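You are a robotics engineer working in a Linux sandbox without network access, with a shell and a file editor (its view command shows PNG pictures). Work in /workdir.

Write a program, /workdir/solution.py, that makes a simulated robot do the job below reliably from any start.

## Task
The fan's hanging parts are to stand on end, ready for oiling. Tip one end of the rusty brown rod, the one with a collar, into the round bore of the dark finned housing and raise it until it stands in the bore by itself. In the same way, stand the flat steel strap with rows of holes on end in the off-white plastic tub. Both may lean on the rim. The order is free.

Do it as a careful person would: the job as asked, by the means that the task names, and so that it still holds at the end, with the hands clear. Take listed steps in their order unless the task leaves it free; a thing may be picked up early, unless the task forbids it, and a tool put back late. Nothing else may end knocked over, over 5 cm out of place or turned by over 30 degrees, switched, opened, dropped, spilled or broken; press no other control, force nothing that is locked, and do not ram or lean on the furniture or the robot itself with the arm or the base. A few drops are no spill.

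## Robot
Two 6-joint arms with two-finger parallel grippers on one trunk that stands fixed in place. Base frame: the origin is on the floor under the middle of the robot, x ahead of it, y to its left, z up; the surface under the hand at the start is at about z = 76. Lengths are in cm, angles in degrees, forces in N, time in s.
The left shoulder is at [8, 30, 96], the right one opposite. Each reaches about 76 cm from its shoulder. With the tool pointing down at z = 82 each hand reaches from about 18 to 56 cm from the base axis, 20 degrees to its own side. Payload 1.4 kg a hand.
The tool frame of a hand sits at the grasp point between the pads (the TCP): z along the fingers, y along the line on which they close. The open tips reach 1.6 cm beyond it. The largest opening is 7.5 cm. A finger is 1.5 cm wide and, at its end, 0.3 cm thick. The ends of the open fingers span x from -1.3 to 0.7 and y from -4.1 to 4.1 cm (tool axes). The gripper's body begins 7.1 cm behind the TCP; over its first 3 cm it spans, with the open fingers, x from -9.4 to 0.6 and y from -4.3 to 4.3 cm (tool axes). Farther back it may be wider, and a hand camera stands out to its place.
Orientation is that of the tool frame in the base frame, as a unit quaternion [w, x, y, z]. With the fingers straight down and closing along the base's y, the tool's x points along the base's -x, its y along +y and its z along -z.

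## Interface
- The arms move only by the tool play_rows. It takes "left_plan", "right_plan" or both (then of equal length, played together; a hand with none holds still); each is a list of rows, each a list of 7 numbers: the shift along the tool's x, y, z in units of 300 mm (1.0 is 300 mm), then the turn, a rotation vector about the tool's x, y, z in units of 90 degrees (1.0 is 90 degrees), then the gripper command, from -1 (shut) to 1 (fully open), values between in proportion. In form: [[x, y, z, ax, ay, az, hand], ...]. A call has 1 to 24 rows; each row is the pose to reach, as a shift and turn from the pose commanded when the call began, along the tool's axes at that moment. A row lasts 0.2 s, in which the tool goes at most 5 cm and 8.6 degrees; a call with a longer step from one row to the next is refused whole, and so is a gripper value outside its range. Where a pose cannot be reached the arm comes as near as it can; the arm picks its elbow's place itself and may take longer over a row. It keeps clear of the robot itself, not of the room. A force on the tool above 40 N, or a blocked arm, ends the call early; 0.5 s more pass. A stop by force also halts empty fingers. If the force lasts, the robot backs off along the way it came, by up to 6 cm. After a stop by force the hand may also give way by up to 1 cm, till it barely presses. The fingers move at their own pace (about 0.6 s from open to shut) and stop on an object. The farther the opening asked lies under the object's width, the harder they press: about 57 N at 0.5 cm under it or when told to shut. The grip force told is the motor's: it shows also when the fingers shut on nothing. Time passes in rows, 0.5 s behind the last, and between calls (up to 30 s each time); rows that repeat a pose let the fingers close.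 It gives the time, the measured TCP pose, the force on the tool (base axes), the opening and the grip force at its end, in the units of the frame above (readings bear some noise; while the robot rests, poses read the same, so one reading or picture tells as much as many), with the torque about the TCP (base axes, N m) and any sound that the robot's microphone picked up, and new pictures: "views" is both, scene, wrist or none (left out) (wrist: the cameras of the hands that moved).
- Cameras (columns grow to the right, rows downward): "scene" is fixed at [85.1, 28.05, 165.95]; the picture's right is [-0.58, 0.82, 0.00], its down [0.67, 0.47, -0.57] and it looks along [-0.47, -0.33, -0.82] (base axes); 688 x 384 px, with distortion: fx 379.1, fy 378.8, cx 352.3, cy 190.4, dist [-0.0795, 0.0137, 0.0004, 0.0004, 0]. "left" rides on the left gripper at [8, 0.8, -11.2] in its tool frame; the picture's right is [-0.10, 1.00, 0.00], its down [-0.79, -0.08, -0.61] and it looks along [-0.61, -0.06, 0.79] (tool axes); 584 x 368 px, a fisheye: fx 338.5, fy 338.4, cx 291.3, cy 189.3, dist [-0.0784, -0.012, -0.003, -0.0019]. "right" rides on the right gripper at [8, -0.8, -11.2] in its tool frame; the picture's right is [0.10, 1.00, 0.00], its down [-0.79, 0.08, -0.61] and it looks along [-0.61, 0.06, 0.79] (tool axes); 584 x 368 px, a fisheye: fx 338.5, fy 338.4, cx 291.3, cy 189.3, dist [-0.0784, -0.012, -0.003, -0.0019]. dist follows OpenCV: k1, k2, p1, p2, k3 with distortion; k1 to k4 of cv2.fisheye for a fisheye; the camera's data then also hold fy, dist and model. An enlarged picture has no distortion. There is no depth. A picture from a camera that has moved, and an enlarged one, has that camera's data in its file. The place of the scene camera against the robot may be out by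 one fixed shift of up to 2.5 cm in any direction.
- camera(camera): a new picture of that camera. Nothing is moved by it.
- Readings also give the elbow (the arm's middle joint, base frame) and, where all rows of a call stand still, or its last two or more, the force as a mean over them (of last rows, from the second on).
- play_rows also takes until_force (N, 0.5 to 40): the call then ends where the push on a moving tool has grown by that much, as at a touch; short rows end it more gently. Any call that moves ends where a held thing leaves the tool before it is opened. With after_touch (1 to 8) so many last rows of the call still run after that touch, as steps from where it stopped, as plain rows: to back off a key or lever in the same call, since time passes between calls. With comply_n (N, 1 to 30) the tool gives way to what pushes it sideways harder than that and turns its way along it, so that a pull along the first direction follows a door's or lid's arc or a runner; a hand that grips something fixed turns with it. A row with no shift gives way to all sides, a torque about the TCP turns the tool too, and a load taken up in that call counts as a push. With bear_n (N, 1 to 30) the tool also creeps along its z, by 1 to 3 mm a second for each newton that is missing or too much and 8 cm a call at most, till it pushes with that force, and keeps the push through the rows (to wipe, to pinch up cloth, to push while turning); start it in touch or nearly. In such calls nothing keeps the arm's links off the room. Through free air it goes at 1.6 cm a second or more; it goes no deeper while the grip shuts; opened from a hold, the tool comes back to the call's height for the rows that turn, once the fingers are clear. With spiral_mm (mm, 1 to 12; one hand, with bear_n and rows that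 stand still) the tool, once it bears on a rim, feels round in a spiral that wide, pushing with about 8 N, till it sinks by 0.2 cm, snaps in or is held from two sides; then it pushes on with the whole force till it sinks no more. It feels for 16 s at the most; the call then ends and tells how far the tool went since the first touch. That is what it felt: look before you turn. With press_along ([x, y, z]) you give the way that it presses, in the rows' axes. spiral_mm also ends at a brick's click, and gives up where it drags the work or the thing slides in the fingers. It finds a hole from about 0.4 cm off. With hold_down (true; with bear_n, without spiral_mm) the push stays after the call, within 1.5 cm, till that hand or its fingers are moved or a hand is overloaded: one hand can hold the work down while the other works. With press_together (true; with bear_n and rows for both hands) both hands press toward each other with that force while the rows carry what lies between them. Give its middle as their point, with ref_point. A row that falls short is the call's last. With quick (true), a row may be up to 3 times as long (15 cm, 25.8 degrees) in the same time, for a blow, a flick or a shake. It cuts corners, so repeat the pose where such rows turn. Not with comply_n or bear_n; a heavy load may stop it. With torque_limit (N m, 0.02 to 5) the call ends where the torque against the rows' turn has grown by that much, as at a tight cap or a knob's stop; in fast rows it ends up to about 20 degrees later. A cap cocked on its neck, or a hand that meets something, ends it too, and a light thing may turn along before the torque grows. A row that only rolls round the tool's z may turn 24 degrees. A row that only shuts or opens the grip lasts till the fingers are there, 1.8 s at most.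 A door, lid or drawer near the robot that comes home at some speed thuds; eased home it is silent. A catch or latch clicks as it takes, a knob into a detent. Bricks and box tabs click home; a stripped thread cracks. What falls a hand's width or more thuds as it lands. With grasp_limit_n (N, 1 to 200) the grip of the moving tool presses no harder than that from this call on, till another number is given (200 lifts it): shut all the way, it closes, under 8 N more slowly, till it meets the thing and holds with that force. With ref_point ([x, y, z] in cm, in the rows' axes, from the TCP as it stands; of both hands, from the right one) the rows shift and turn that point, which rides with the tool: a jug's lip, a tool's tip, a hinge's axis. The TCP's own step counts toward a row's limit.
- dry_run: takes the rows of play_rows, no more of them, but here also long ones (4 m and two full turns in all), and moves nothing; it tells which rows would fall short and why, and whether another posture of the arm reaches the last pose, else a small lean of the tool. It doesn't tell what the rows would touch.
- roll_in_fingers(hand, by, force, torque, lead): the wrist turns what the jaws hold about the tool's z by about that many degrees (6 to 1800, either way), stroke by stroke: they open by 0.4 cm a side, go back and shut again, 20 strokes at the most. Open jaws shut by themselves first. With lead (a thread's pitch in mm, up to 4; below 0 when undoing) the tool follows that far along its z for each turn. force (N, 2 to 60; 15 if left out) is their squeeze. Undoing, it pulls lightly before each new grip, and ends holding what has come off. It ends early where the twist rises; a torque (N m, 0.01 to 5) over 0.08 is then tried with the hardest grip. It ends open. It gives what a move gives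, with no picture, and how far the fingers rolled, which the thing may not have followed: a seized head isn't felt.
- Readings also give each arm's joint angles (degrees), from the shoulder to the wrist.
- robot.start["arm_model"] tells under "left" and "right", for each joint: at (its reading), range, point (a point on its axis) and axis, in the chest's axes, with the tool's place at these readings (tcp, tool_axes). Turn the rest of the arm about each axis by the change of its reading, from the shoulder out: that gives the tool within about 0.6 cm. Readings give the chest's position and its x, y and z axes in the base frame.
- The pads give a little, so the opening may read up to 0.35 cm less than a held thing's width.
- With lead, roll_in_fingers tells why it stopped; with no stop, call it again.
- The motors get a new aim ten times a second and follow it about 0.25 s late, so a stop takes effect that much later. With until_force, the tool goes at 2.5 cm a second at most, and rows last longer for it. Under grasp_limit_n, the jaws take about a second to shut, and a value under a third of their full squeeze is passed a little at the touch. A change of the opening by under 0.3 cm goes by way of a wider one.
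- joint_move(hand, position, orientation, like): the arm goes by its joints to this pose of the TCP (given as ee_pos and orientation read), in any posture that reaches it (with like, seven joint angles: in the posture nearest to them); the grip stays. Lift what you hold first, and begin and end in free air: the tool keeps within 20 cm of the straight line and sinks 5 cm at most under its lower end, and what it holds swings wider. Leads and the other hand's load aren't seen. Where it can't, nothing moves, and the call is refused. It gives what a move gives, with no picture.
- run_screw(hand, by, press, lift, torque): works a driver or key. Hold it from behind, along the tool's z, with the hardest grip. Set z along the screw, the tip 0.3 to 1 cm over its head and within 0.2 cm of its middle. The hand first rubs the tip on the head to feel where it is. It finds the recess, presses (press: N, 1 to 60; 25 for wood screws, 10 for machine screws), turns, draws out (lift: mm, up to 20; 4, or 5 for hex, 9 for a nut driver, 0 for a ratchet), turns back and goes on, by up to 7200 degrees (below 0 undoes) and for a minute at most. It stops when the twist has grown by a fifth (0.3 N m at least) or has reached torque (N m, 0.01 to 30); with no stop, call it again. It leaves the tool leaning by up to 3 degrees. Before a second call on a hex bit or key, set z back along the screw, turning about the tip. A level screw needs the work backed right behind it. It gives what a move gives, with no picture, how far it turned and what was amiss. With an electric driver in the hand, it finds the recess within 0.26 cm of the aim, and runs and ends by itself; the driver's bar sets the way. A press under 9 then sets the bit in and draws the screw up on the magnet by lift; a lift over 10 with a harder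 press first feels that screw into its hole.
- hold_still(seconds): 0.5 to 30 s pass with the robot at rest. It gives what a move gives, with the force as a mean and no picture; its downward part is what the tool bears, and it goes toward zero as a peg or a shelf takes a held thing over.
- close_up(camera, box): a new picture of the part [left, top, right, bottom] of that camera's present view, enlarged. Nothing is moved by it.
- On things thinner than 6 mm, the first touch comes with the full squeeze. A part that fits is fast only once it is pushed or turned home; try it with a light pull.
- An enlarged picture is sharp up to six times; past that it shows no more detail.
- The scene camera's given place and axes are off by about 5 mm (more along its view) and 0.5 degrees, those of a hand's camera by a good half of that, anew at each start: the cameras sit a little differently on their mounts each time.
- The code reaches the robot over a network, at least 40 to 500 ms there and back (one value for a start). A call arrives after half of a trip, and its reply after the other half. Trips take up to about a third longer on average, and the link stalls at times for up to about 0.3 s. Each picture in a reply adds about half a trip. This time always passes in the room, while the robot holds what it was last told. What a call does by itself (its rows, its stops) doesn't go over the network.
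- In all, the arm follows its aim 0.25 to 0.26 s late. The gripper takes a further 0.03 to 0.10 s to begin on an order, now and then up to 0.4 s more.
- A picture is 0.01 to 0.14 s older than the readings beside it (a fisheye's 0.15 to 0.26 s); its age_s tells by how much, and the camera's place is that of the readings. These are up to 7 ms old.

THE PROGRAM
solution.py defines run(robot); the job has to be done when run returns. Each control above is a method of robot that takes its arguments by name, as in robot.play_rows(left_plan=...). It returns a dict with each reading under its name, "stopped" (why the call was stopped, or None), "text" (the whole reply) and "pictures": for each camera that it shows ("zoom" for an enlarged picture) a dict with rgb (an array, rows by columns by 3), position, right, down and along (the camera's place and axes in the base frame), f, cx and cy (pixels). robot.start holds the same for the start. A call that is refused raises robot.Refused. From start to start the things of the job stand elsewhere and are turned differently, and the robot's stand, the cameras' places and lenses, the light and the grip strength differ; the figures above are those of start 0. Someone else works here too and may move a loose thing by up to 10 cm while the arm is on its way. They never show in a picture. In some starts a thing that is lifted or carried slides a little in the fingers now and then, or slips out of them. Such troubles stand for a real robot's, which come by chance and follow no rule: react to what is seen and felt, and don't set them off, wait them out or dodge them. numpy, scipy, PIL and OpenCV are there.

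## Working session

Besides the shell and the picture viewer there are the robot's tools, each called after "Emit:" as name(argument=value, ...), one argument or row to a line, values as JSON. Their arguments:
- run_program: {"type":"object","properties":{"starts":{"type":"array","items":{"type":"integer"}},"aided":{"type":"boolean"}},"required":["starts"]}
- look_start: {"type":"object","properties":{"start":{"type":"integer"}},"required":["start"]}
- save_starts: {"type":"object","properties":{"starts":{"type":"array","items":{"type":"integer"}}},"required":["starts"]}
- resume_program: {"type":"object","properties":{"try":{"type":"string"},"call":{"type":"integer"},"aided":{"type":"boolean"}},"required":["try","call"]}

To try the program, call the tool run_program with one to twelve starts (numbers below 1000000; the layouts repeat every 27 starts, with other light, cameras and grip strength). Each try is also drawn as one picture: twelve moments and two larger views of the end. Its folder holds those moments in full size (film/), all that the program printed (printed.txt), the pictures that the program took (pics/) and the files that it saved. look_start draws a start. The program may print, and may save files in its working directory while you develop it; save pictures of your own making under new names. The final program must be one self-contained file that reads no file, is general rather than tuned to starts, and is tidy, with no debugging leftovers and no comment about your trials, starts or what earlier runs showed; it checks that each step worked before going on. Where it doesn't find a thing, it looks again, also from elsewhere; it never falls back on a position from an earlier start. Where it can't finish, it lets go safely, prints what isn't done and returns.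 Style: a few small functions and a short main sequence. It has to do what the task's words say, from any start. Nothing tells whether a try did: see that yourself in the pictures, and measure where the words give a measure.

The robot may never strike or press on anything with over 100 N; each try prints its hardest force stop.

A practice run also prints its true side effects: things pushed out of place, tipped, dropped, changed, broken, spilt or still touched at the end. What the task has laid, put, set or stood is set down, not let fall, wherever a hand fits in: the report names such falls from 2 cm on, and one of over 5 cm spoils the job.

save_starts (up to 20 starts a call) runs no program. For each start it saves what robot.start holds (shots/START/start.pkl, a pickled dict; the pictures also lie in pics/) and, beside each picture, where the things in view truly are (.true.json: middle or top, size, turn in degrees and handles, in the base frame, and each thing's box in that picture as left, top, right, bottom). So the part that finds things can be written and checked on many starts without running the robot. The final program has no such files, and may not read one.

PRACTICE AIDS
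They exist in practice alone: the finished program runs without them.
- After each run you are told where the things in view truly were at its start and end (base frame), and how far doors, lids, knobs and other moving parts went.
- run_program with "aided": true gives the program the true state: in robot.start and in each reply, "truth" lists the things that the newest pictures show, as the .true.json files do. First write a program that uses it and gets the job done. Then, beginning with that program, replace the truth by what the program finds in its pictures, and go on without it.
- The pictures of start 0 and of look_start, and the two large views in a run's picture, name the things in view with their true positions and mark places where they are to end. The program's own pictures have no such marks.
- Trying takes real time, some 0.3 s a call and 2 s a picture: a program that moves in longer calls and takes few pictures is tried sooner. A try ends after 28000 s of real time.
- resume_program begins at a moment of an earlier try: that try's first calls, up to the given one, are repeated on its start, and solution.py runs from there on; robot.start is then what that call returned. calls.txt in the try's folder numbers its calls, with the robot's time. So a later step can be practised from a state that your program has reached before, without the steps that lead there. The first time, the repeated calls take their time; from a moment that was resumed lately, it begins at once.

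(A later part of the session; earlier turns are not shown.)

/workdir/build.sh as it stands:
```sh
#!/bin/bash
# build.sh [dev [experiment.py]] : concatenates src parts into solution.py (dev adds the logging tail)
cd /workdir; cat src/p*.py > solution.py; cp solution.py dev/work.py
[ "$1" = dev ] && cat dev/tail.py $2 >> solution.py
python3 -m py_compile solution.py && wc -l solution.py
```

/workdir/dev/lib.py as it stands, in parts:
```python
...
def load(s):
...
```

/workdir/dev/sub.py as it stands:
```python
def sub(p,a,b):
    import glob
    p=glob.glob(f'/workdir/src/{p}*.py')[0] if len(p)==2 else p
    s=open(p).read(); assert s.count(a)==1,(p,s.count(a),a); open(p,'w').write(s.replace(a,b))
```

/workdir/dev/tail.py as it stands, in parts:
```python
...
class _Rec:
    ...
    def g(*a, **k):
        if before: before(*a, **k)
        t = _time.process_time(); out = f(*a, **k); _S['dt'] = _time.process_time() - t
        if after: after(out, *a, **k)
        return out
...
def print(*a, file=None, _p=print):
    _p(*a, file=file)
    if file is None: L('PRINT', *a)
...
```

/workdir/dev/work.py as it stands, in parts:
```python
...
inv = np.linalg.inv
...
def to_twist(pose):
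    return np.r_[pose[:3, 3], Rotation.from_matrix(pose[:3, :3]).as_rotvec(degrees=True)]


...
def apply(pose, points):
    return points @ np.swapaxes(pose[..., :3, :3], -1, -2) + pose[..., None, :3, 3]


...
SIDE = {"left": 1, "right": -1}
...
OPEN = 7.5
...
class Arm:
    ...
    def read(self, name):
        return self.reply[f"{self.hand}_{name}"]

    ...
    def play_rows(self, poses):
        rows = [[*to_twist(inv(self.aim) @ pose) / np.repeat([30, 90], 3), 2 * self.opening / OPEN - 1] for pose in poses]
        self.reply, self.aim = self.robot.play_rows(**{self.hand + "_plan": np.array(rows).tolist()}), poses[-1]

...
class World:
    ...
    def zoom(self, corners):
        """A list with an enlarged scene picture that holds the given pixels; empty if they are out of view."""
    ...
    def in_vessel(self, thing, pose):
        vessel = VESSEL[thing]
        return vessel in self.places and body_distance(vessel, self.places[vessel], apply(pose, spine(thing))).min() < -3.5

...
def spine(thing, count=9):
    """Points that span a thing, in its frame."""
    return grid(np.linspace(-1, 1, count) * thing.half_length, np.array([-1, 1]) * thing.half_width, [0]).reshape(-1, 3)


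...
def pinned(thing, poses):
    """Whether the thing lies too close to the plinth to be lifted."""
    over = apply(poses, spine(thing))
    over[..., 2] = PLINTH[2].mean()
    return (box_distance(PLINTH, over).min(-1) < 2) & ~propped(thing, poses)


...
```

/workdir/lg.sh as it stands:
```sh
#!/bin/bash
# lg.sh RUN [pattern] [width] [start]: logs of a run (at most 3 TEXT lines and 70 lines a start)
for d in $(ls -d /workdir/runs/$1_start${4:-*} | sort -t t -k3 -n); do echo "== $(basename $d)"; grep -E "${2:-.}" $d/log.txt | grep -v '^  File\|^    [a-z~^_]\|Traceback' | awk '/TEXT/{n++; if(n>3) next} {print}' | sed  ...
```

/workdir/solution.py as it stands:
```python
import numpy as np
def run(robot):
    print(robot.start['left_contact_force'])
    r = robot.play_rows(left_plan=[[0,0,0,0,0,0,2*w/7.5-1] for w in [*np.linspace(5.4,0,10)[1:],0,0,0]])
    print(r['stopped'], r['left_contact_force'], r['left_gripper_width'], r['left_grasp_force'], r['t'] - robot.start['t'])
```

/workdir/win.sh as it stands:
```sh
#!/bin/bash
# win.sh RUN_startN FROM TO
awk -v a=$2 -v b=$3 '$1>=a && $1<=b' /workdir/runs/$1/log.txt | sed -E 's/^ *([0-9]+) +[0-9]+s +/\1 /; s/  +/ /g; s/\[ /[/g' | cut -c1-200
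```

```bash
cd /workdir/dev; python3 - <<'E'
from sub import sub
sub('p1','''    def play_rows(self, poses):
        rows = [[*to_twist(inv(self.aim) @ pose) / np.repeat([30, 90], 3), 2 * self.opening / OPEN - 1] for pose in poses]
        self.reply, self.aim = self.robot.play_rows(**{self.hand + "_plan": np.array(rows).tolist()}), poses[-1]
''','''    def play_rows(self, poses, openings):
        twists = [to_twist(inv(self.aim) @ pose) / np.repeat([30, 90], 3) for pose in poses]
        rows = np.c_[twists, 2 * np.broadcast_to(openings, len(poses)) / OPEN - 1]
        self.reply, self.aim = self.robot.play_rows(**{self.hand + "_plan": rows.tolist()}), poses[-1]
''')
sub('p1','''            self.play_rows(part)
''','''            self.play_rows(part, self.opening)
''')
sub('p1','''        self.opening = min(opening, OPEN)
        self.play_rows([self.aim] * 7)
''','''        """Open the fingers, or shut them gently."""
        self.opening = min(opening, OPEN)
        self.play_rows([self.aim] * 13, np.maximum(self.read("gripper_width") - 0.6 * np.arange(1, 14), self.opening))
''')
sub('p5','''        ways = itertools.product(SIDE, (0, 180), (-10, -6, -1.5, 1, 3, 5, 7, 10), (-22, -10, 0, 12, 24), sides)''',
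'''        offsets = (-10, -6, -1.5, 1, 3, 5, 7, 10) + ((-12.5, 12.5) if pinned(thing, now) else ())
        ways = itertools.product(SIDE, (0, 180), offsets, (-22, -10, 0, 12, 24), sides)''')
sub('p6','''        if better > max(0.25, lying, stood) and not world.in_vessel(thing, fallen):
''','''        heights = apply(fallen, spine(thing))[:, 2] - thing.z
        credible = heights.min() > -2 and (heights.max() > 2 or not found) and not world.in_vessel(thing, fallen)
        if credible and better > max(0.25, lying, stood):
''')
E
cd ..; ./build.sh dev; python3 - <<'E'
import cv2,glob,json,numpy as np
fs=sorted(glob.glob('/workdir/runs/049_start120/pics/*left.png'))
print(fs[-14:])
E
```

```text
1502 solution.py
['/workdir/runs/049_start120/pics/105_left.png', '/workdir/runs/049_start120/pics/109_left.png', '/workdir/runs/049_start120/pics/145_left.png', '/workdir/runs/049_start120/pics/148_left.png', '/workdir/runs/049_start120/pics/168_left.png', '/workdir/runs/049_start120/pics/170_left.png', '/workdir/runs/049_start120/pics/173_left.png', '/workdir/runs/049_start120/pics/176_left.png', '/workdir/runs/049_start120/pics/179_left.png', '/workdir/runs/049_start120/pics/181_left.png', '/workdir/runs/049_start120/pics/208_left.png', '/workdir/runs/049_start120/pics/212_left.png', '/workdir/runs/049_start120/pics/225_left.png', '/workdir/runs/049_start120/pics/233_left.png']
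```

```bash
cd /workdir/dev; python3 - <<'E'
from sub import sub
sub('p1','''2 * self.load.thing.half_width < 1
''','''2 * self.load.thing.half_width < 1.4
''')
E
cd ..; ./build.sh dev; ls runs/049_start120/pics/*zoom.png | tail -12; python3 -c "
import cv2,glob
f=sorted(glob.glob('/workdir/runs/049_start120/pics/*zoom.png'))
im=cv2.imread(f[13]);print(f[13],im.shape);cv2.imwrite('/tmp/a.png',im)"
```

```text
1502 solution.py
runs/049_start120/pics/198_zoom.png
runs/049_start120/pics/199_zoom.png
runs/049_start120/pics/200_zoom.png
runs/049_start120/pics/201_zoom.png
runs/049_start120/pics/202_zoom.png
runs/049_start120/pics/203_zoom.png
runs/049_start120/pics/207_zoom.png
runs/049_start120/pics/211_zoom.png
runs/049_start120/pics/232_zoom.png
runs/049_start120/pics/259_zoom.png
runs/049_start120/pics/260_zoom.png
runs/049_start120/pics/261_zoom.png
/workdir/runs/049_start120/pics/144_zoom.png (382, 688, 3)
```

View /tmp/a.png

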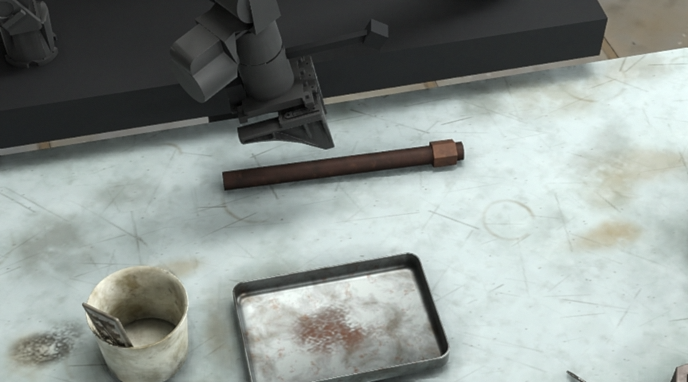

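```bash
cd /workdir/dev; python3 - <<'E'
from sub import sub
sub('p5','''        offsets = (-10, -6, -1.5, 1, 3, 5, 7, 10) + ((-12.5, 12.5) if pinned(thing, now) else ())
        ways = itertools.product(SIDE, (0, 180), offsets, (-22, -10, 0, 12, 24), sides)''','''        ways = itertools.product(SIDE, (0, 180), (-10, -6, -1.5, 1, 3, 5, 7, 10), (-22, -10, 0, 12, 24), sides)''')
E
cat > e3.py <<'E'

_grasps = grasps
def grasps(world, thing):
    return [g for g in _grasps(world, thing) if not g.aslant]
E
cd ..; rm -rf dev/src_v9; cp -r src dev/src_v9; ./build.sh dev dev/e3.py
```

```text
1505 solution.py
```

Emit:
run_program(
  starts=[108,0,12],
  aided=true,
)

```text
start 108: the program ran to its end; ended at 412 s after 205 calls; force stops 0; side effects: none; picture: runs/052_start108/film.png
truly, at the start (base frame, cm): short rusty down-rod middle [19.7, -5.8, 77.5], turned -103.0 degrees; slotted strap middle [40.5, 18.0, 76.2], turned 23.0 degrees; plastic tub middle [50.7, -31.4, 80.3], turned -108.0 degrees; grey fan top cover middle [50.8, 42.2, 83.3], turned 130.0 degrees; grey fan stator middle [50.8, 42.2, 85.3], turned 130.0 degrees; grey fan bottom cover middle [50.8, 42.2, 79.4], turned 130.0 degrees; notebook middle [54.0, 45.9, 76.8], turned 50.0 degrees; combination pliers middle [60.1, 36.4, 76.7], turned -144.0 degrees; parts tray middle [50.0, -10.0, 77.2], turned 90.0 degrees; combination pliers handle middle [62.0, 35.7, 76.7], turned to 0.0 degrees (shut 0.0, open 32.0); hexagonal pot middle [69.3, 26.5, 78.0], turned 96.0 degrees; short screwdriver middle [67.4, 35.2, 77.0], turned -128.0 degrees; pin punch middle [66.0, 45.0, 76.4], turned -137.0 degrees; rewound fan stator middle [60.0, -55.0, 83.7], turned 160.0 degrees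; thin screwdriver middle [67.1, 17.6, 76.6], turned -143.0 degrees; rewound fan bottom cover middle [60.0, -55.0, 77.8], turned 160.0 degrees
truly, at the end (base frame, cm): short rusty down-rod middle [73.3, -0.3, 91.2], turned -138.0 degrees; slotted strap middle [48.4, -27.7, 83.3], turned -145.0 degrees; plastic tub middle [50.7, -31.1, 80.3], turned -105.0 degrees; oil can middle [45.5, -69.0, 85.3], turned 110.0 degrees
truly, parts that move: combination pliers handle turns from 0 (shut) to 32 (open) degrees: 0 at the start, 0 to 0 on the way, 0 at the end; tare key slides from 0 (shut) to 2 (open) mm: -0 at the start, -0 to -0 on the way, -0 at the end
Done: the strap in the tub.
Done: the rod in the housing.

start 0: the program ran to its end; ended at 425 s after 219 calls; force stops 0; side effects: none; picture: runs/052_start0/film.png
truly, at the start (base frame, cm): short rusty down-rod middle [19.7, -5.8, 77.5], turned -103.0 degrees; bore of the finned housing top [77.0, 1.5, 75.9], turned 90.0 degrees; slotted strap middle [40.5, 18.0, 76.2], turned 23.0 degrees; plastic tub middle [50.7, -31.4, 80.3], turned -108.0 degrees; grey fan top cover middle [50.8, 42.2, 83.3], turned 130.0 degrees; grey fan stator middle [50.8, 42.2, 85.3], turned 130.0 degrees; grey fan bottom cover middle [50.8, 42.2, 79.4], turned 130.0 degrees; notebook middle [54.0, 45.9, 76.8], turned 50.0 degrees; combination pliers middle [60.1, 36.4, 76.7], turned -144.0 degrees; parts tray middle [50.0, -10.0, 77.2], turned 90.0 degrees; combination pliers handle middle [62.0, 35.7, 76.7], turned to 0.0 degrees (shut 0.0, open 32.0); hexagonal pot middle [69.3, 26.5, 78.0], turned 96.0 degrees; short screwdriver middle [67.4, 35.2, 77.0], turned -128.0 degrees; pin punch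 middle [66.0, 45.0, 76.4], turned -137.0 degrees; rewound fan stator middle [60.0, -55.0, 83.7], turned 160.0 degrees; rewound fan bottom cover middle [60.0, -55.0, 77.8], turned 160.0 degrees
truly, at the end (base frame, cm): short rusty down-rod middle [73.6, -0.9, 91.2], turned -135.0 degrees; bore of the finned housing top [77.0, 1.5, 75.9], turned 90.0 degrees; slotted strap middle [56.0, -31.1, 83.3], turned 89.0 degrees; plastic tub middle [51.8, -31.0, 80.3], turned -105.0 degrees; oil can middle [45.5, -69.0, 85.3], turned 110.0 degrees
truly, parts that move: combination pliers handle turns from 0 (shut) to 32 (open) degrees: 0 at the start, 0 to 0 on the way, 0 at the end; tare key slides from 0 (shut) to 2 (open) mm: -0 at the start, -0 to -0 on the way, -0 at the end
Done: the strap in the tub.
Done: the rod in the housing.

start 12: the program ran to its end; ended at 580 s after 311 calls; force stops 0; side effects: none; picture: runs/052_start12/film.png
truly, at the start (base frame, cm): short rusty down-rod middle [21.9, -1.7, 77.5], turned -90.0 degrees; bore of the finned housing top [77.0, 11.5, 75.9], turned 90.0 degrees; slotted strap middle [50.8, 27.2, 76.2], turned -169.0 degrees; plastic tub middle [48.0, -21.4, 80.3], turned 125.0 degrees; grey fan top cover middle [50.8, 52.2, 83.3], turned 130.0 degrees; grey fan stator middle [50.8, 52.2, 85.3], turned 130.0 degrees; grey fan bottom cover middle [50.8, 52.2, 79.4], turned 130.0 degrees; rewound fan stator middle [60.0, -45.0, 83.7], turned 160.0 degrees; rewound fan bottom cover middle [60.0, -45.0, 77.8], turned 160.0 degrees; oil can middle [45.5, -59.0, 85.3], turned 110.0 degrees; combination pliers handle middle [62.0, 45.7, 76.7], turned to 0.0 degrees (shut 0.0, open 32.0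); combination pliers middle [60.1, 46.4, 76.7], turned -144.0 degrees; notebook middle [54.0, 55.9, 76.8], turned 50.0 degrees; thin screwdriver middle [67.1, 27.6, 76.6], turned -143.0 degrees; hexagonal pot middle [69.3, 36.5, 78.0], turned 96.0 degrees; parts tray middle [50.0, 0.0, 77.2], turned 90.0 degrees
truly, at the end (base frame, cm): short rusty down-rod middle [73.2, 9.6, 91.0], turned -153.0 degrees; bore of the finned housing top [77.0, 11.5, 75.9], turned 90.0 degrees; slotted strap middle [48.7, -21.8, 81.6], turned -121.0 degrees; plastic tub middle [47.6, -21.1, 80.3], turned 124.0 degrees; oil can middle [45.5, -59.0, 85.3], turned 110.0 degrees
truly, parts that move: combination pliers handle turns from 0 (shut) to 32 (open) degrees: 0 at the start, 0 to 0 on the way, 0 at the end; tare key slides from 0 (shut) to 2 (open) mm: -0 at the start, -0 to -0 on the way, -0 at the end
stopped in row 6 (left hand): the held thing left the tool; the commanded pose is now the measured one
Done: the strap in the tub.
Done: the rod in the housing.
```

```bash
cd /workdir; ./lg.sh 052 'PLAN|PRINT [a-z]|STOPPED|Error|nudged|TEXT|    rod |grip' 220 | sed -E 's/nudged .* \[([0-9. -]+)\] hd/nudged [\1] hd/'
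```

```text
== 052_start0
37 rod [19.4 -5.7 77.4] hd 78 tilt -0 TRUE [19.7 -5.8 77.5] yaw -103.0 tilt 1 z [75.5, 79.5]
37 PLAN strap take 1.1 r turn180 off4.7 side-0 pitch22 STAND (1s)
57 grip r w 4.32 g 56 F [1.4 0.2 4.1] lag [0.7 0.3 1.7]
90 PLAN rod take 1.6 PUSH r turn180 off18.2 side-20 pitch-0 SLIDE -> [21.7 -13.9 77.4] hd 63 tilt -0 (2s)
116 nudged [21.7 -13.9 77.4] hd 63 tilt -0 TRUE [20.8 -12.6 77.3] yaw -118.0 tilt 30 z [74.9, 79.7]
116 PLAN rod take 0.2 r turn180 off5 side-0 pitch12 SLIDE -> [27.5 -4.3 77.4] hd 87 tilt -0 (2s)
135 grip r w 2.24 g 56 F [0.8 2.5 11. ] lag [0.2 1. 1.9]
148 PLAN rod take 0.0 l turn0 off3 side-0 pitch0 STAND (1s)
169 grip l w 2.22 g 54 F [2.2 -3.8 7.3] lag [-0.2 -0.1 1.9]
== 052_start12
37 rod [21.4 -2. 77.4] hd 90 tilt -0 TRUE [21.9 -1.7 77.5] yaw -90.0 tilt 1 z [75.5, 79.5]
37 PLAN strap take 0.0 l turn180 off4.7 side-0 pitch0 STAND (1s)
57 grip l w 4.32 g 58 F [-5. 0. 5.9] lag [0.3 -0. 1.8]
58 STOPPED play_rows stopped in row 6 (left hand): the held thing left the tool; the comman [(0.0, 40.4), (0.36, 0.0)] []
59 PRINT stopped in row 6 (left hand): the held thing left the tool
97 rod [21.4 -2. 77.4] hd 90 tilt -0 TRUE [21.9 -1.7 77.5] yaw -90.0 tilt 1 z [75.5, 79.5]
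97 PLAN rod take 0.0 PUSH r turn0 off18.2 side20 pitch0 SLIDE -> [25.4 5.5 77.4] hd 105 tilt -0 (2s)
118 nudged [25.4 5.5 77.4] hd 105 tilt -0 TRUE [21.5 -0.7 77.3] yaw -87.0 tilt 30 z [74.9, 79.7]
118 PLAN rod take 0.0 l turn0 off1 side-0 pitch12 STAND (1s)
123 PLAN rod take 0.0 PUSH l turn180 off18.2 side-20 pitch-0 SLIDE -> [25.6 -8.1 77.4] hd 79 tilt -0 (2s)
140 nudged [25.6 -8.1 77.4] hd 79 tilt -0 TRUE [24. -6.9 77.3] yaw -104.0 tilt 30 z [74.9, 79.7]
140 PLAN rod take 2.6 l turn0 off3 side-0 pitch0 STAND (1s)
144 PLAN rod take 0.7 r turn180 off3 side-0 pitch12 RELAY -> [26.9 -4.6 77.4] hd 96 tilt -0 (2s)
166 grip r w 2.22 g 55 F [-2.6 -1.8 10.2] lag [-0.6 0.7 1.7]
192 PLAN rod take 0.0 l turn0 off3 side-0 pitch0 STAND (1s)
215 grip l w 2.28 g 59 F [-3.8 5. 6.8] lag [0. -0.5 1.9]
255 PLAN strap take 0.0 l turn180 off4.7 side-0 pitch0 STAND (1s)
277 grip l w 4.32 g 57 F [4.2 -1.9 7.6] lag [0.3 -0.2 2. ]
== 052_start108
38 rod [19. -5.7 77.4] hd 78 tilt -0 TRUE [19.7 -5.8 77.5] yaw -103.0 tilt 1 z [75.5, 79.5]
38 PLAN strap take 0.8 l turn0 off4.7 side-0 pitch22 STAND (1s)
55 grip l w 4.31 g 56 F [-2.2 1.3 6.4] lag [0.3 -0.2 1. ]
85 PLAN rod take 1.3 PUSH r turn180 off18.2 side-20 pitch-0 SLIDE -> [21.3 -13.9 77.4] hd 63 tilt -0 (2s)
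111 nudged [21.3 -13.9 77.4] hd 63 tilt -0 TRUE [20.7 -12.8 77.3] yaw -117.0 tilt 30 z [74.9, 79.7]
111 PLAN rod take 0.6 r turn180 off5 side-0 pitch12 SLIDE -> [26.6 -15.6 77.4] hd 85 tilt -0 (2s)
130 grip r w 2.23 g 57 F [-0.4 0.9 10.4] lag [0.1 0.7 1.7]
142 PLAN rod take 0.1 r turn0 off3 side-0 pitch12 STAND (1s)
160 grip r w 2.25 g 56 F [-1.6 -6.2 11.4] lag [0.2 -0.1 0.6]
```

```bash
cd /workdir; ./build.sh dev
```

```text
1501 solution.py
```

Emit:
run_program(
  starts=[136,137,138,139,140,141,142,143,144],
)

```text
start 136: the program ran to its end; ended at 604 s after 299 calls; force stops 1, the hardest at 40 N; side effects: none; picture: runs/053_start136/film.png
truly, at the start (base frame, cm): short rusty down-rod middle [20.3, -13.1, 77.5], turned -167.0 degrees; bore of the finned housing top [59.0, -49.9, 75.9], turned 45.0 degrees; slotted strap middle [45.8, -16.7, 76.2], turned 128.0 degrees; plastic tub middle [18.0, -56.6, 80.3], turned 41.0 degrees; parts tray middle [31.8, -38.9, 77.2], turned 45.0 degrees; slot insulating paper middle [45.1, -53.9, 76.0]; thin screwdriver middle [63.4, -31.5, 76.6], turned 172.0 degrees; finned motor housing middle [60.6, -51.4, 82.7], turned 45.0 degrees; hexagonal pot middle [71.3, -26.7, 78.0], turned 51.0 degrees; leather wallet middle [40.0, -63.0, 77.4], turned 31.0 degrees; combination pliers handle middle [72.6, -15.0, 76.7], turned to 0.0 degrees (shut 0.0, open 32.0); combination pliers middle [71.7, -13.2, 76.7], turned 171.0 degrees; grey fan top cover middle [69.3, -2.5, 83.3], turned 85.0 degrees; grey fan stator middle [69.3, -2.5, 85.3], turned 85.0 degrees; grey fan bottom cover middle [69.3, -2.5, 79.4], turned 85.0 degrees; short screwdriver middle [76.1, -19.3, 77.0], turned -173.0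 degrees
truly, at the end (base frame, cm): short rusty down-rod middle [55.2, -48.9, 89.9], turned 169.0 degrees; bore of the finned housing top [59.1, -49.9, 75.9], turned 45.0 degrees; slotted strap middle [18.0, -57.5, 81.6], turned -13.0 degrees; plastic tub middle [18.3, -56.3, 80.3], turned 37.0 degrees; rewound fan stator middle [7.1, -77.8, 83.7], turned 115.0 degrees; rewound fan bottom cover middle [7.1, -77.8, 77.8], turned 115.0 degrees; oil can middle [-13.1, -77.5, 85.3], turned 65.0 degrees; parts tray middle [31.8, -38.9, 77.2], turned 45.0 degrees; leather wallet middle [40.0, -63.0, 77.4], turned 31.0 degrees
truly, parts that move: combination pliers handle turns from 0 (shut) to 32 (open) degrees: 0 at the start, 0 to 0 on the way, 0 at the end
stopped in row 6 (right hand): the held thing left the tool; the commanded pose is now the measured one
stopped in row 1 (right hand): the force on the tool passed its limit at 40 N (the readings are from after the stop); the commanded pose is now the measured one
Done: the strap in the tub.
Done: the rod in the housing.

start 137: the program ran to its end; ended at 430 s after 244 calls; force stops 0; side effects: none; picture: runs/053_start137/film.png
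truly, at the start (base frame, cm): short rusty down-rod middle [22.9, -7.8, 77.5], turned -129.0 degrees; bore of the finned housing top [77.0, 1.5, 75.9], turned 90.0 degrees; slotted strap middle [52.0, 17.7, 76.2], turned -42.0 degrees; plastic tub middle [52.6, -31.5, 80.3], turned 109.0 degrees; grey fan top cover middle [50.8, 42.2, 83.3], turned 130.0 degrees; grey fan stator middle [50.8, 42.2, 85.3], turned 130.0 degrees; grey fan bottom cover middle [50.8, 42.2, 79.4], turned 130.0 degrees; notebook middle [54.0, 45.9, 76.8], turned 50.0 degrees; parts tray middle [50.0, -10.0, 77.2], turned 90.0 degrees; combination pliers middle [60.1, 36.4, 76.7], turned -144.0 degrees; combination pliers handle middle [62.0, 35.7, 76.7], turned to 0.0 degrees (shut 0.0, open 32.0); hexagonal pot middle [69.3, 26.5, 78.0], turned 96.0 degrees; short screwdriver middle [67.4, 35.2, 77.0], turned -128.0 degrees; rewound fan stator middle [60.0, -55.0, 83.7], turned 160.0 degrees; pin punch middle [66.0, 45.0, 76.4], turned -137.0 degrees; rewound fan bottom cover middle [60.0, -55.0, 77.8], turned 160.0 degrees
truly, at the end (base frame, cm): short rusty down-rod middle [72.9, 2.3, 91.2], turned 159.0 degrees; bore of the finned housing top [77.0, 1.5, 75.9], turned 90.0 degrees; slotted strap middle [52.4, -31.2, 81.6], turned 43.0 degrees; plastic tub middle [53.3, -32.2, 80.3], turned 107.0 degrees; oil can middle [45.5, -69.0, 85.3], turned 110.0 degrees
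truly, parts that move: combination pliers handle turns from 0 (shut) to 32 (open) degrees: 0 at the start, 0 to 0 on the way, 0 at the end; tare key slides from 0 (shut) to 2 (open) mm: -0 at the start, -0 to -0 on the way, -0 at the end
stopped in row 7 (left hand): the held thing left the tool; the commanded pose is now the measured one
Done: the strap in the tub.
Done: the rod in the housing.

start 138: the program ran to its end; ended at 252 s after 146 calls; force stops 0; side effects: none; picture: runs/053_start138/film.png
truly, at the start (base frame, cm): short rusty down-rod middle [35.2, 11.1, 77.5], turned -36.0 degrees; bore of the finned housing top [49.9, 59.0, 75.9], turned 135.0 degrees; slotted strap middle [15.1, 49.1, 76.2], turned 117.0 degrees; plastic tub middle [51.6, 18.1, 80.3], turned -134.0 degrees; parts tray middle [38.9, 31.8, 77.2], turned 135.0 degrees; slot insulating paper middle [53.9, 45.1, 76.0]; leather wallet middle [63.0, 40.0, 77.4], turned 121.0 degrees; finned motor housing middle [51.4, 60.6, 82.7], turned 135.0 degrees; thin screwdriver middle [31.5, 63.4, 76.6], turned -98.0 degrees; oil can middle [77.5, -13.1, 85.3], turned 155.0 degrees; burnt fan stator middle [79.9, 34.6, 83.7], turned 155.0 degrees; burnt fan bottom cover middle [79.9, 34.6, 77.8], turned 155.0 degrees; hexagonal pot middle [26.7, 71.3, 78.0], turned 141.0 degrees
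truly, at the end (base frame, cm): short rusty down-rod middle [49.0, 63.1, 91.2], turned 102.0 degrees; slotted strap middle [56.2, 20.1, 83.3], turned 108.0 degrees; plastic tub middle [52.3, 18.8, 80.3], turned -136.0 degrees; grey fan top cover middle [2.5, 69.3, 83.3], turned 175.0 degrees; grey fan stator middle [2.5, 69.3, 85.3], turned 175.0 degrees; grey fan bottom cover middle [2.5, 69.3, 79.4], turned 175.0 degrees; combination pliers middle [13.2, 71.7, 76.7], turned -99.0 degrees; combination pliers handle middle [15.0, 72.6, 76.7], turned to 0.0 degrees (shut 0.0, open 32.0); notebook middle [2.2, 74.2, 76.8], turned 95.0 degrees; hexagonal pot middle [26.7, 71.3, 78.0], turned 141.0 degrees; short screwdriver middle [19.3, 76.1, 77.0], turned -83.0 degrees; thin screwdriver middle [31.5, 63.4, 76.6], turned -98.0 degrees; pin punch middle [11.3, 82.0, 76.4], turned -92.0 degrees; steel scale pan middle [-2.5, 88.8, 81.6], turned 135.0 degrees
truly, parts that move: combination pliers handle turns from 0 (shut) to 32 (open) degrees: 0 at the start, 0 to 0 on the way, 0 at the end
Done: the strap in the tub.
Done: the rod in the housing.

start 139: the program ran to its end; ended at 401 s after 228 calls; force stops 0; side effects: none; picture: runs/053_start139/film.png
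truly, at the start (base frame, cm): short rusty down-rod middle [32.8, -25.1, 77.5], turned -69.0 degrees; bore of the finned housing top [77.0, 1.5, 75.9], turned 90.0 degrees; slotted strap middle [51.4, 21.4, 76.2], turned -178.0 degrees; plastic tub middle [49.8, -32.2, 80.3], turned -65.0 degrees; grey fan top cover middle [50.8, 42.2, 83.3], turned 130.0 degrees; grey fan stator middle [50.8, 42.2, 85.3], turned 130.0 degrees; grey fan bottom cover middle [50.8, 42.2, 79.4], turned 130.0 degrees; notebook middle [54.0, 45.9, 76.8], turned 50.0 degrees; combination pliers middle [60.1, 36.4, 76.7], turned -144.0 degrees; combination pliers handle middle [62.0, 35.7, 76.7], turned to 0.0 degrees (shut 0.0, open 32.0); parts tray middle [50.0, -10.0, 77.2], turned 90.0 degrees; hexagonal pot middle [69.3, 26.5, 78.0], turned 96.0 degrees; short screwdriver middle [67.4, 35.2, 77.0], turned -128.0 degrees; pin punch middle [66.0, 45.0, 76.4], turned -137.0 degrees; rewound fan stator middle [60.0, -55.0, 83.7], turned 160.0 degrees; rewound fan bottom cover middle [60.0, -55.0, 77.8], turned 160.0 degrees
truly, at the end (base frame, cm): short rusty down-rod middle [72.9, 2.5, 91.2], turned -179.0 degrees; bore of the finned housing top [77.0, 1.5, 75.9], turned 90.0 degrees; slotted strap middle [54.8, -32.1, 83.3], turned 89.0 degrees; plastic tub middle [50.8, -32.1, 80.3], turned -65.0 degrees; oil can middle [45.5, -69.0, 85.3], turned 110.0 degrees
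truly, parts that move: combination pliers handle turns from 0 (shut) to 32 (open) degrees: 0 at the start, 0 to 0 on the way, 0 at the end; tare key slides from 0 (shut) to 2 (open) mm: -0 at the start, -0 to -0 on the way, -0 at the end
Done: the strap in the tub.
Done: the rod in the housing.

start 140: the program ran to its end; ended at 285 s after 167 calls; force stops 0; side effects: none; picture: runs/053_start140/film.png
truly, at the start (base frame, cm): short rusty down-rod middle [24.2, 8.7, 77.4], turned 142.0 degrees; bore of the finned housing top [77.0, 11.5, 75.9], turned 90.0 degrees; slotted strap middle [43.4, 28.8, 76.2], turned 24.0 degrees; plastic tub middle [43.3, -23.3, 80.3], turned -32.0 degrees; grey fan top cover middle [50.8, 52.2, 83.3], turned 130.0 degrees; grey fan stator middle [50.8, 52.2, 85.3], turned 130.0 degrees; grey fan bottom cover middle [50.8, 52.2, 79.4], turned 130.0 degrees; rewound fan stator middle [60.0, -45.0, 83.7], turned 160.0 degrees; rewound fan bottom cover middle [60.0, -45.0, 77.8], turned 160.0 degrees; oil can middle [45.5, -59.0, 85.3], turned 110.0 degrees; combination pliers handle middle [62.0, 45.7, 76.7], turned to 0.0 degrees (shut 0.0, open 32.0); combination pliers middle [60.1, 46.4, 76.7], turned -144.0 degrees; notebook middle [54.0, 55.9, 76.8], turned 50.0 degrees; thin screwdriver middle [67.1, 27.6, 76.6], turned -143.0 degrees; hexagonal pot middle [69.3, 36.5, 78.0], turned 96.0 degrees; parts tray middle [50.0, 0.0, 77.2], turned 90.0 degrees
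truly, at the end (base frame, cm): short rusty down-rod middle [72.9, 12.3, 91.1], turned -16.0 degrees; slotted strap middle [45.9, -26.4, 83.3], turned -145.0 degrees; plastic tub middle [43.4, -23.3, 80.3], turned -32.0 degrees; oil can middle [45.5, -59.0, 85.3], turned 110.0 degrees
truly, parts that move: combination pliers handle turns from 0 (shut) to 32 (open) degrees: 0 at the start, 0 to 0 on the way, 0 at the end
Done: the strap in the tub.
Done: the rod in the housing.

start 141: the program ran to its end; ended at 224 s after 139 calls; force stops 0; side effects: none; picture: runs/053_start141/film.png
truly, at the start (base frame, cm): short rusty down-rod middle [28.8, 35.7, 77.5], turned 104.0 degrees; bore of the finned housing top [77.0, 11.5, 75.9], turned 90.0 degrees; slotted strap middle [40.8, 21.6, 76.2], turned 166.0 degrees; plastic tub middle [44.0, -23.8, 80.3], turned -9.0 degrees; grey fan top cover middle [50.8, 52.2, 83.3], turned 130.0 degrees; grey fan stator middle [50.8, 52.2, 85.3], turned 130.0 degrees; grey fan bottom cover middle [50.8, 52.2, 79.4], turned 130.0 degrees; rewound fan stator middle [60.0, -45.0, 83.7], turned 160.0 degrees; rewound fan bottom cover middle [60.0, -45.0, 77.8], turned 160.0 degrees; oil can middle [45.5, -59.0, 85.3], turned 110.0 degrees; combination pliers handle middle [62.0, 45.7, 76.7], turned to 0.0 degrees (shut 0.0, open 32.0); combination pliers middle [60.1, 46.4, 76.7], turned -144.0 degrees; notebook middle [54.0, 55.9, 76.8], turned 50.0 degrees; thin screwdriver middle [67.1, 27.6, 76.6], turned -143.0 degrees; hexagonal pot middle [69.3, 36.5, 78.0], turned 96.0 degrees; parts tray middle [50.0, 0.0, 77.2], turned 90.0 degrees
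truly, at the end (base frame, cm): short rusty down-rod middle [73.1, 12.5, 89.9], turned 168.0 degrees; slotted strap middle [47.0, -27.3, 83.4], turned 35.0 degrees; plastic tub middle [44.5, -24.1, 80.3], turned -11.0 degrees; oil can middle [45.5, -59.0, 85.3], turned 110.0 degrees
truly, parts that move: combination pliers handle turns from 0 (shut) to 32 (open) degrees: 0 at the start, 0 to 0 on the way, 0 at the end; tare key slides from 0 (shut) to 2 (open) mm: -0 at the start, -0 to -0 on the way, -0 at the end
Done: the strap in the tub.
Done: the rod in the housing.

start 142: the program ran to its end; ended at 255 s after 131 calls; force stops 0; side effects: none; picture: runs/053_start142/film.png
truly, at the start (base frame, cm): short rusty down-rod middle [32.3, -9.7, 77.5], turned 85.0 degrees; bore of the finned housing top [52.0, -64.0, 75.9], turned 45.0 degrees; slotted strap middle [41.0, -45.5, 76.2], turned -116.0 degrees; plastic tub middle [6.0, -62.7, 80.3], turned 107.0 degrees; grey fan top cover middle [62.2, -16.7, 83.3], turned 85.0 degrees; grey fan stator middle [62.2, -16.7, 85.3], turned 85.0 degrees; grey fan bottom cover middle [62.2, -16.7, 79.4], turned 85.0 degrees; thin screwdriver middle [56.4, -45.6, 76.6], turned 172.0 degrees; combination pliers handle middle [65.5, -29.1, 76.7], turned to 0.0 degrees (shut 0.0, open 32.0); combination pliers middle [64.7, -27.4, 76.7], turned 171.0 degrees; hexagonal pot middle [64.2, -40.9, 78.0], turned 51.0 degrees; parts tray middle [24.7, -53.0, 77.2], turned 45.0 degrees; notebook middle [67.1, -16.3, 76.8], turned 5.0 degrees; short screwdriver middle [69.0, -33.4, 77.0], turned -173.0 degrees; finned motor housing middle [53.5, -65.5, 82.7], turned 45.0 degrees; pin punch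 middle [74.9, -25.4, 76.4], turned 178.0 degrees
truly, at the end (base frame, cm): short rusty down-rod middle [49.5, -60.9, 89.9], turned 134.0 degrees; slotted strap middle [9.0, -65.3, 83.3], turned -129.0 degrees; plastic tub middle [5.9, -62.9, 80.3], turned 109.0 degrees; parts tray middle [24.7, -53.0, 77.2], turned 45.0 degrees; slot insulating paper middle [38.0, -68.0, 76.0]; leather wallet middle [32.9, -77.1, 77.4], turned 31.0 degrees
truly, parts that move: combination pliers handle turns from 0 (shut) to 32 (open) degrees: 0 at the start, 0 to 0 on the way, 0 at the end; tare key slides from 0 (shut) to 2 (open) mm: -0 at the start, -0 to -0 on the way, -0 at the end
Done: the strap in the tub.
Done: the rod in the housing.

start 143: the program ran to its end; ended at 616 s after 346 calls; force stops 0; side effects: none; picture: runs/053_start143/film.png
truly, at the start (base frame, cm): short rusty down-rod middle [55.2, -20.5, 77.4], turned -101.0 degrees; bore of the finned housing top [78.1, 30.8, 75.9], turned 135.0 degrees; slotted strap middle [44.8, 15.5, 76.2], turned 162.0 degrees; plastic tub middle [80.3, -10.0, 80.3], turned 130.0 degrees; grey fan top cover middle [30.8, 41.0, 83.3], turned 175.0 degrees; grey fan stator middle [30.8, 41.0, 85.3], turned 175.0 degrees; grey fan bottom cover middle [30.8, 41.0, 79.4], turned 175.0 degrees; combination pliers middle [41.5, 43.4, 76.7], turned -99.0 degrees; combination pliers handle middle [43.3, 44.3, 76.7], turned to 0.0 degrees (shut 0.0, open 32.0); notebook middle [30.5, 45.9, 76.8], turned 95.0 degrees; hexagonal pot middle [55.0, 43.0, 78.0], turned 141.0 degrees; short screwdriver middle [47.6, 47.8, 77.0], turned -83.0 degrees; thin screwdriver middle [59.7, 35.1, 76.6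], turned -98.0 degrees; pin punch middle [39.6, 53.7, 76.4], turned -92.0 degrees; old capacitor middle [34.5, 61.4, 77.0], turned 107.0 degrees; steel scale pan middle [25.7, 60.5, 81.6], turned 135.0 degrees
truly, at the end (base frame, cm): short rusty down-rod middle [74.8, 28.4, 90.0], turned -161.0 degrees; bore of the finned housing top [78.1, 30.8, 75.9], turned 135.0 degrees; slotted strap middle [79.7, -10.0, 81.6], turned -72.0 degrees; plastic tub middle [80.9, -9.7, 80.3], turned 129.0 degrees; tare key middle [10.3, 53.8, 78.1], slid to -0.0 (shut 0.0, open 0.2); wire scale middle [19.0, 57.9, 77.7], turned 115.0 degrees; steel scale pan middle [25.7, 60.5, 81.6], turned 135.0 degrees; fan canopy middle [14.3, 68.4, 78.5], turned 135.0 degrees; grey fan top cover middle [30.8, 41.0, 83.3], turned 175.0 degrees; bunch of burnt copper wire middle [29.2, 72.1, 87.9], turned -135.0 degrees; bunch of burnt copper wire middle [26.5, 74.7, 87.9], turned 135.0 degrees; grey fan stator middle [30.8, 41.0, 85.3], turned 175.0 degrees; turn counter middle [24.7, 73.1, 82.7], turned to 0.0 degrees (shut 0.0, open 360.0); grey fan bottom cover middle [30.8, 41.0, 79.4], turned 175.0 degrees; notebook middle [30.5, 45.9, 76.8], turned 95.0 degrees; winder crank middle [29.2, 75.0, 86.7], turned to 0.0 degrees (shut 0.0, open 360.0)
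truly, parts that move: combination pliers handle turns from 0 (shut) to 32 (open) degrees: 0 at the start, 0 to 0 on the way, 0 at the end; tare key slides from 0 (shut) to 2 (open) mm: -0 at the start, -0 to -0 on the way, -0 at the end; turn counter turns from 0 (shut) to 360 (open) degrees: 0 at the start, 0 to 0 on the way, 0 at the end; winder crank turns from 0 (shut) to 360 (open) degrees: 0 at the start, 0 to 0 on the way, 0 at the end
stopped in row 7 (right hand): the held thing left the tool; the commanded pose is now the measured one
the right hand does not hold the strap
Done: the strap in the tub.
Done: the rod in the housing.

start 144: the program ran to its end; ended at 302 s after 177 calls; force stops 0; side effects: none; picture: runs/053_start144/film.png
truly, at the start (base frame, cm): short rusty down-rod middle [25.3, -7.1, 77.4], turned 88.0 degrees; bore of the finned housing top [62.6, -46.3, 75.9], turned 45.0 degrees; slotted strap middle [50.8, -14.8, 76.2], turned -104.0 degrees; plastic tub middle [24.1, -55.6, 80.3], turned 74.0 degrees; parts tray middle [35.4, -35.4, 77.2], turned 45.0 degrees; slot insulating paper middle [48.6, -50.3, 76.0]; finned motor housing middle [64.1, -47.9, 82.7], turned 45.0 degrees; leather wallet middle [43.5, -59.4, 77.4], turned 31.0 degrees; thin screwdriver middle [67.0, -27.9, 76.6], turned 172.0 degrees; hexagonal pot middle [74.8, -23.2, 78.0], turned 51.0 degrees; combination pliers handle middle [76.2, -11.5, 76.7], turned to 0.0 degrees (shut 0.0, open 32.0); combination pliers middle [75.3, -9.7, 76.7], turned 171.0 degrees; grey fan top cover middle [72.8, 1.0, 83.3], turned 85.0 degrees; grey fan stator middle [72.8, 1.0, 85.3], turned 85.0 degrees; grey fan bottom cover middle [72.8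, 1.0, 79.4], turned 85.0 degrees
truly, at the end (base frame, cm): short rusty down-rod middle [58.8, -44.2, 90.9], turned 155.0 degrees; bore of the finned housing top [62.6, -46.3, 75.9], turned 45.0 degrees; slotted strap middle [25.3, -56.2, 81.6], turned -94.0 degrees; plastic tub middle [24.0, -56.1, 80.3], turned 73.0 degrees; rewound fan stator middle [10.6, -74.2, 83.7], turned 115.0 degrees; rewound fan bottom cover middle [10.6, -74.2, 77.8], turned 115.0 degrees; oil can middle [-9.6, -73.9, 85.3], turned 65.0 degrees; parts tray middle [35.4, -35.4, 77.2], turned 45.0 degrees; leather wallet middle [43.5, -59.4, 77.4], turned 31.0 degrees; burnt fan stator middle [38.2, -76.4, 83.7], turned 65.0 degrees
truly, parts that move: combination pliers handle turns from 0 (shut) to 32 (open) degrees: 0 at the start, 0 to 0 on the way, 0 at the end
Done: the strap in the tub.
Done: the rod in the housing.
```

```bash
cd /workdir; n=$(grep 'passed its limit' runs/053_start136/log.txt | head -1 | awk '{print $1}'); ./win.sh 053_start136 $((n-22)) $((n+6)); echo; n=$(grep 'does not hold' runs/053_start143/log.txt | head -1 | awk '{print $1}'); ./win.sh 053_start143 $((n-16)) $((n+6)); ./lg.sh 053 'TEXT|Error' 150 | grep -B1 TEXT
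```

```text
179 find housing 0.84
179 find rod 0.83
179 SURVEY (13s) rss 466 errors {'left': array([-0.5, 0.2, -1.3, -1.4, -0.5, 0.1]), 'right': array([-0.5, -0. , 0. , -1.8, 0.7, 2. ])}
179 tub [18.7 -56.6 84.7] hd 0 tilt -0 
179 housing [59.8 -50. 89.5] hd 0 tilt -0 
179 rod [37.3 -9.7 77.4] hd 87 tilt -0 
179 PLAN rod take 0.7 r turn0 off1 side-0 pitch24 STAND (1s)
183 look rod 0.80 moved 0.4 [37.3 -9.9 77.4] hd 86 tilt -0 matches 261 
186 look rod 0.78 moved 0.7 [37.3 -9.4 77.4] hd 87 tilt -0 matches 290 
198 trace 2.9/0.4/1 2.3/0.3/5 1.9/0.3/3 1.7/0.6/8 1.7/1.0/16 1.7/1.5/18 1.6/1.9/27
198 sink -> -0.4 r w 5.30 g 0 F [-9.6 -11.9 21.8] lag [-0.5 -0.8 1.9] 
200 STOPPED play_rows stopped in row 1 (right hand): the force on the tool passed its limit [(0.47, 0.1), (4.76, 0.0)] []
201 PRINT stopped in row 1 (right hand): the force on the tool passed its limit at 40 N (the readings are from after the stop); the commanded pose is now the measured one
204 released

239 look strap 0.82 moved 0.3 [38.9 8.1 76.4] hd -15 tilt -0 matches 343 
243 look strap 0.81 moved 0.1 [39. 8.1 76.4] hd -15 tilt -0 matches 339 
253 trace 3.1/0.7/2 2.3/0.3/5 1.9/0.4/3 1.6/0.5/4 1.5/1.0/4 1.5/1.4/7 1.4/1.8/8
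253 sink -> -0.6 r w 6.96 g 0 F [-4.7 -2. 6.2] lag [-0.4 0.5 1.8] 
255 PRINT the right hand does not hold the strap
258 released r w 4.98 g 0 F [0.6 -0.1 -2.4] lag [0.1 -0.5 -0.8] 
```

```bash
cd /workdir; cat > solution.py <<'E'
import numpy as np
def tr(r): return [(t['centre'],t.get('yaw'),t.get('tilt')) for t in r.get('truth',[]) if 'strap' in t['name']]
def run(robot):
    print(robot.start['right_contact_force'], robot.start['right_ee_pos'], tr(robot.camera(camera='right')))
    for ws in ([6.36,5.76,5.16],[4.56],[3.96],[3.36],[2.76,2.16,1.56,0.96,0.36,0,0]):
        r = robot.play_rows(right_plan=[[0,0,0,0,0,0,2*w/7.5-1] for w in ws], views='wrist')
        print(r['stopped'], r['right_contact_force'], r['right_ee_pos'], r['right_gripper_width'], r['right_grasp_force'], tr(r))
E
sed -n 252,256p runs/053_start143/calls.txt
```

```text
252 442.9 s play_rows
253 443.7 s play_rows
254 444.5 s play_rows
255 448.1 s play_rows
256 449.0 s play_rows
```

Emit:
resume_program(
  try="053_start143",
  call=254,
  aided=true,
)

```text
start 143: the program ran to its end; ended at 452 s after 6 calls; force stops 0; side effects: none; picture: runs/054_start143/film.png
truly, at the start (base frame, cm): short rusty down-rod middle [55.2, -20.5, 77.4], turned -101.0 degrees; bore of the finned housing top [78.1, 30.8, 75.9], turned 135.0 degrees; slotted strap middle [44.8, 15.5, 76.2], turned 162.0 degrees; plastic tub middle [80.3, -10.0, 80.3], turned 130.0 degrees; grey fan top cover middle [30.8, 41.0, 83.3], turned 175.0 degrees; grey fan stator middle [30.8, 41.0, 85.3], turned 175.0 degrees; grey fan bottom cover middle [30.8, 41.0, 79.4], turned 175.0 degrees; combination pliers middle [41.5, 43.4, 76.7], turned -99.0 degrees; combination pliers handle middle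 [43.3, 44.3, 76.7], turned to 0.0 degrees (shut 0.0, open 32.0); notebook middle [30.5, 45.9, 76.8], turned 95.0 degrees; hexagonal pot middle [55.0, 43.0, 78.0], turned 141.0 degrees; short screwdriver middle [47.6, 47.8, 77.0], turned -83.0 degrees; thin screwdriver middle [59.7, 35.1, 76.6], turned -98.0 degrees; pin punch middle [39.6, 53.7, 76.4], turned -92.0 degrees; old capacitor middle [34.5, 61.4, 77.0], turned 107.0 degrees; steel scale pan middle [25.7, 60.5, 81.6], turned 135.0 degrees
truly, at the end (base frame, cm): short rusty down-rod middle [74.8, 28.4, 90.0], turned -161.0 degrees; bore of the finned housing top [78.1, 30.8, 75.9], turned 135.0 degrees; slotted strap middle [45.6, 12.2, 76.2], turned 73.0 degrees; plastic tub middle [80.3, -10.0, 80.3], turned 130.0 degrees; tare key middle [10.3, 53.8, 78.1], slid to -0.0 (shut 0.0, open 0.2); wire scale middle [19.0, 57.9, 77.7], turned 115.0 degrees; steel scale pan middle [25.7, 60.5, 81.6], turned 135.0 degrees; fan canopy middle [14.3, 68.4, 78.5], turned 135.0 degrees; grey fan top cover middle [30.8, 41.0, 83.3], turned 175.0 degrees; parts tray middle [67.2, 3.5, 77.2], turned 135.0 degrees; bunch of burnt copper wire middle [29.2, 72.1, 87.9], turned -135.0 degrees; grey fan stator middle [30.8, 41.0, 85.3], turned 175.0 degrees; grey fan bottom cover middle [30.8, 41.0, 79.4], turned 175.0 degrees; notebook middle [30.5, 45.9, 76.8], turned 95.0 degrees; winder crank middle [29.2, 75.0, 86.7], turned to 0.0 degrees (shut 0.0, open 360.0); bunch of burnt copper wire middle [31.9, 74.7, 87.9], turned -45.0 degrees
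truly, parts that move: combination pliers handle turns from 0 (shut) to 32 (open) degrees: 0 at the start, 0 to 0 on the way, 0 at the end; tare key slides from 0 (shut) to 2 (open) mm: -0 at the start, -0 to -0 on the way, -0 at the end; winder crank turns from 0 (shut) to 360 (open) degrees: 0 at the start, 0 to 0 on the way, 0 at the end
[-3.9, -2.8, 6.2] [35.59, 9.23, 78.0] [([45.6, 12.2, 76.2], 73.0, 0)]
None [-4.2, -4.7, 6.7] [35.65, 9.25, 77.98] 5.13 1.5 [([45.6, 12.2, 76.2], 73.0, 0)]
None [-3.5, -3.3, 5.3] [35.72, 9.37, 78.02] 4.56 0.1 [([45.6, 12.2, 76.2], 73.0, 0)]
None [-3.8, -3.0, 6.0] [35.7, 9.27, 77.99] 3.94 0.3 [([45.6, 12.2, 76.2], 73.0, 0)]
None [-3.0, -3.2, 5.7] [35.71, 9.28, 77.99] 3.38 1.7 [([45.6, 12.2, 76.2], 73.0, 0)]
None [-3.6, -1.7, 5.4] [35.8, 9.27, 78.01] 0.0 46.4 [([45.6, 12.2, 76.2], 73.0, 0)]
```

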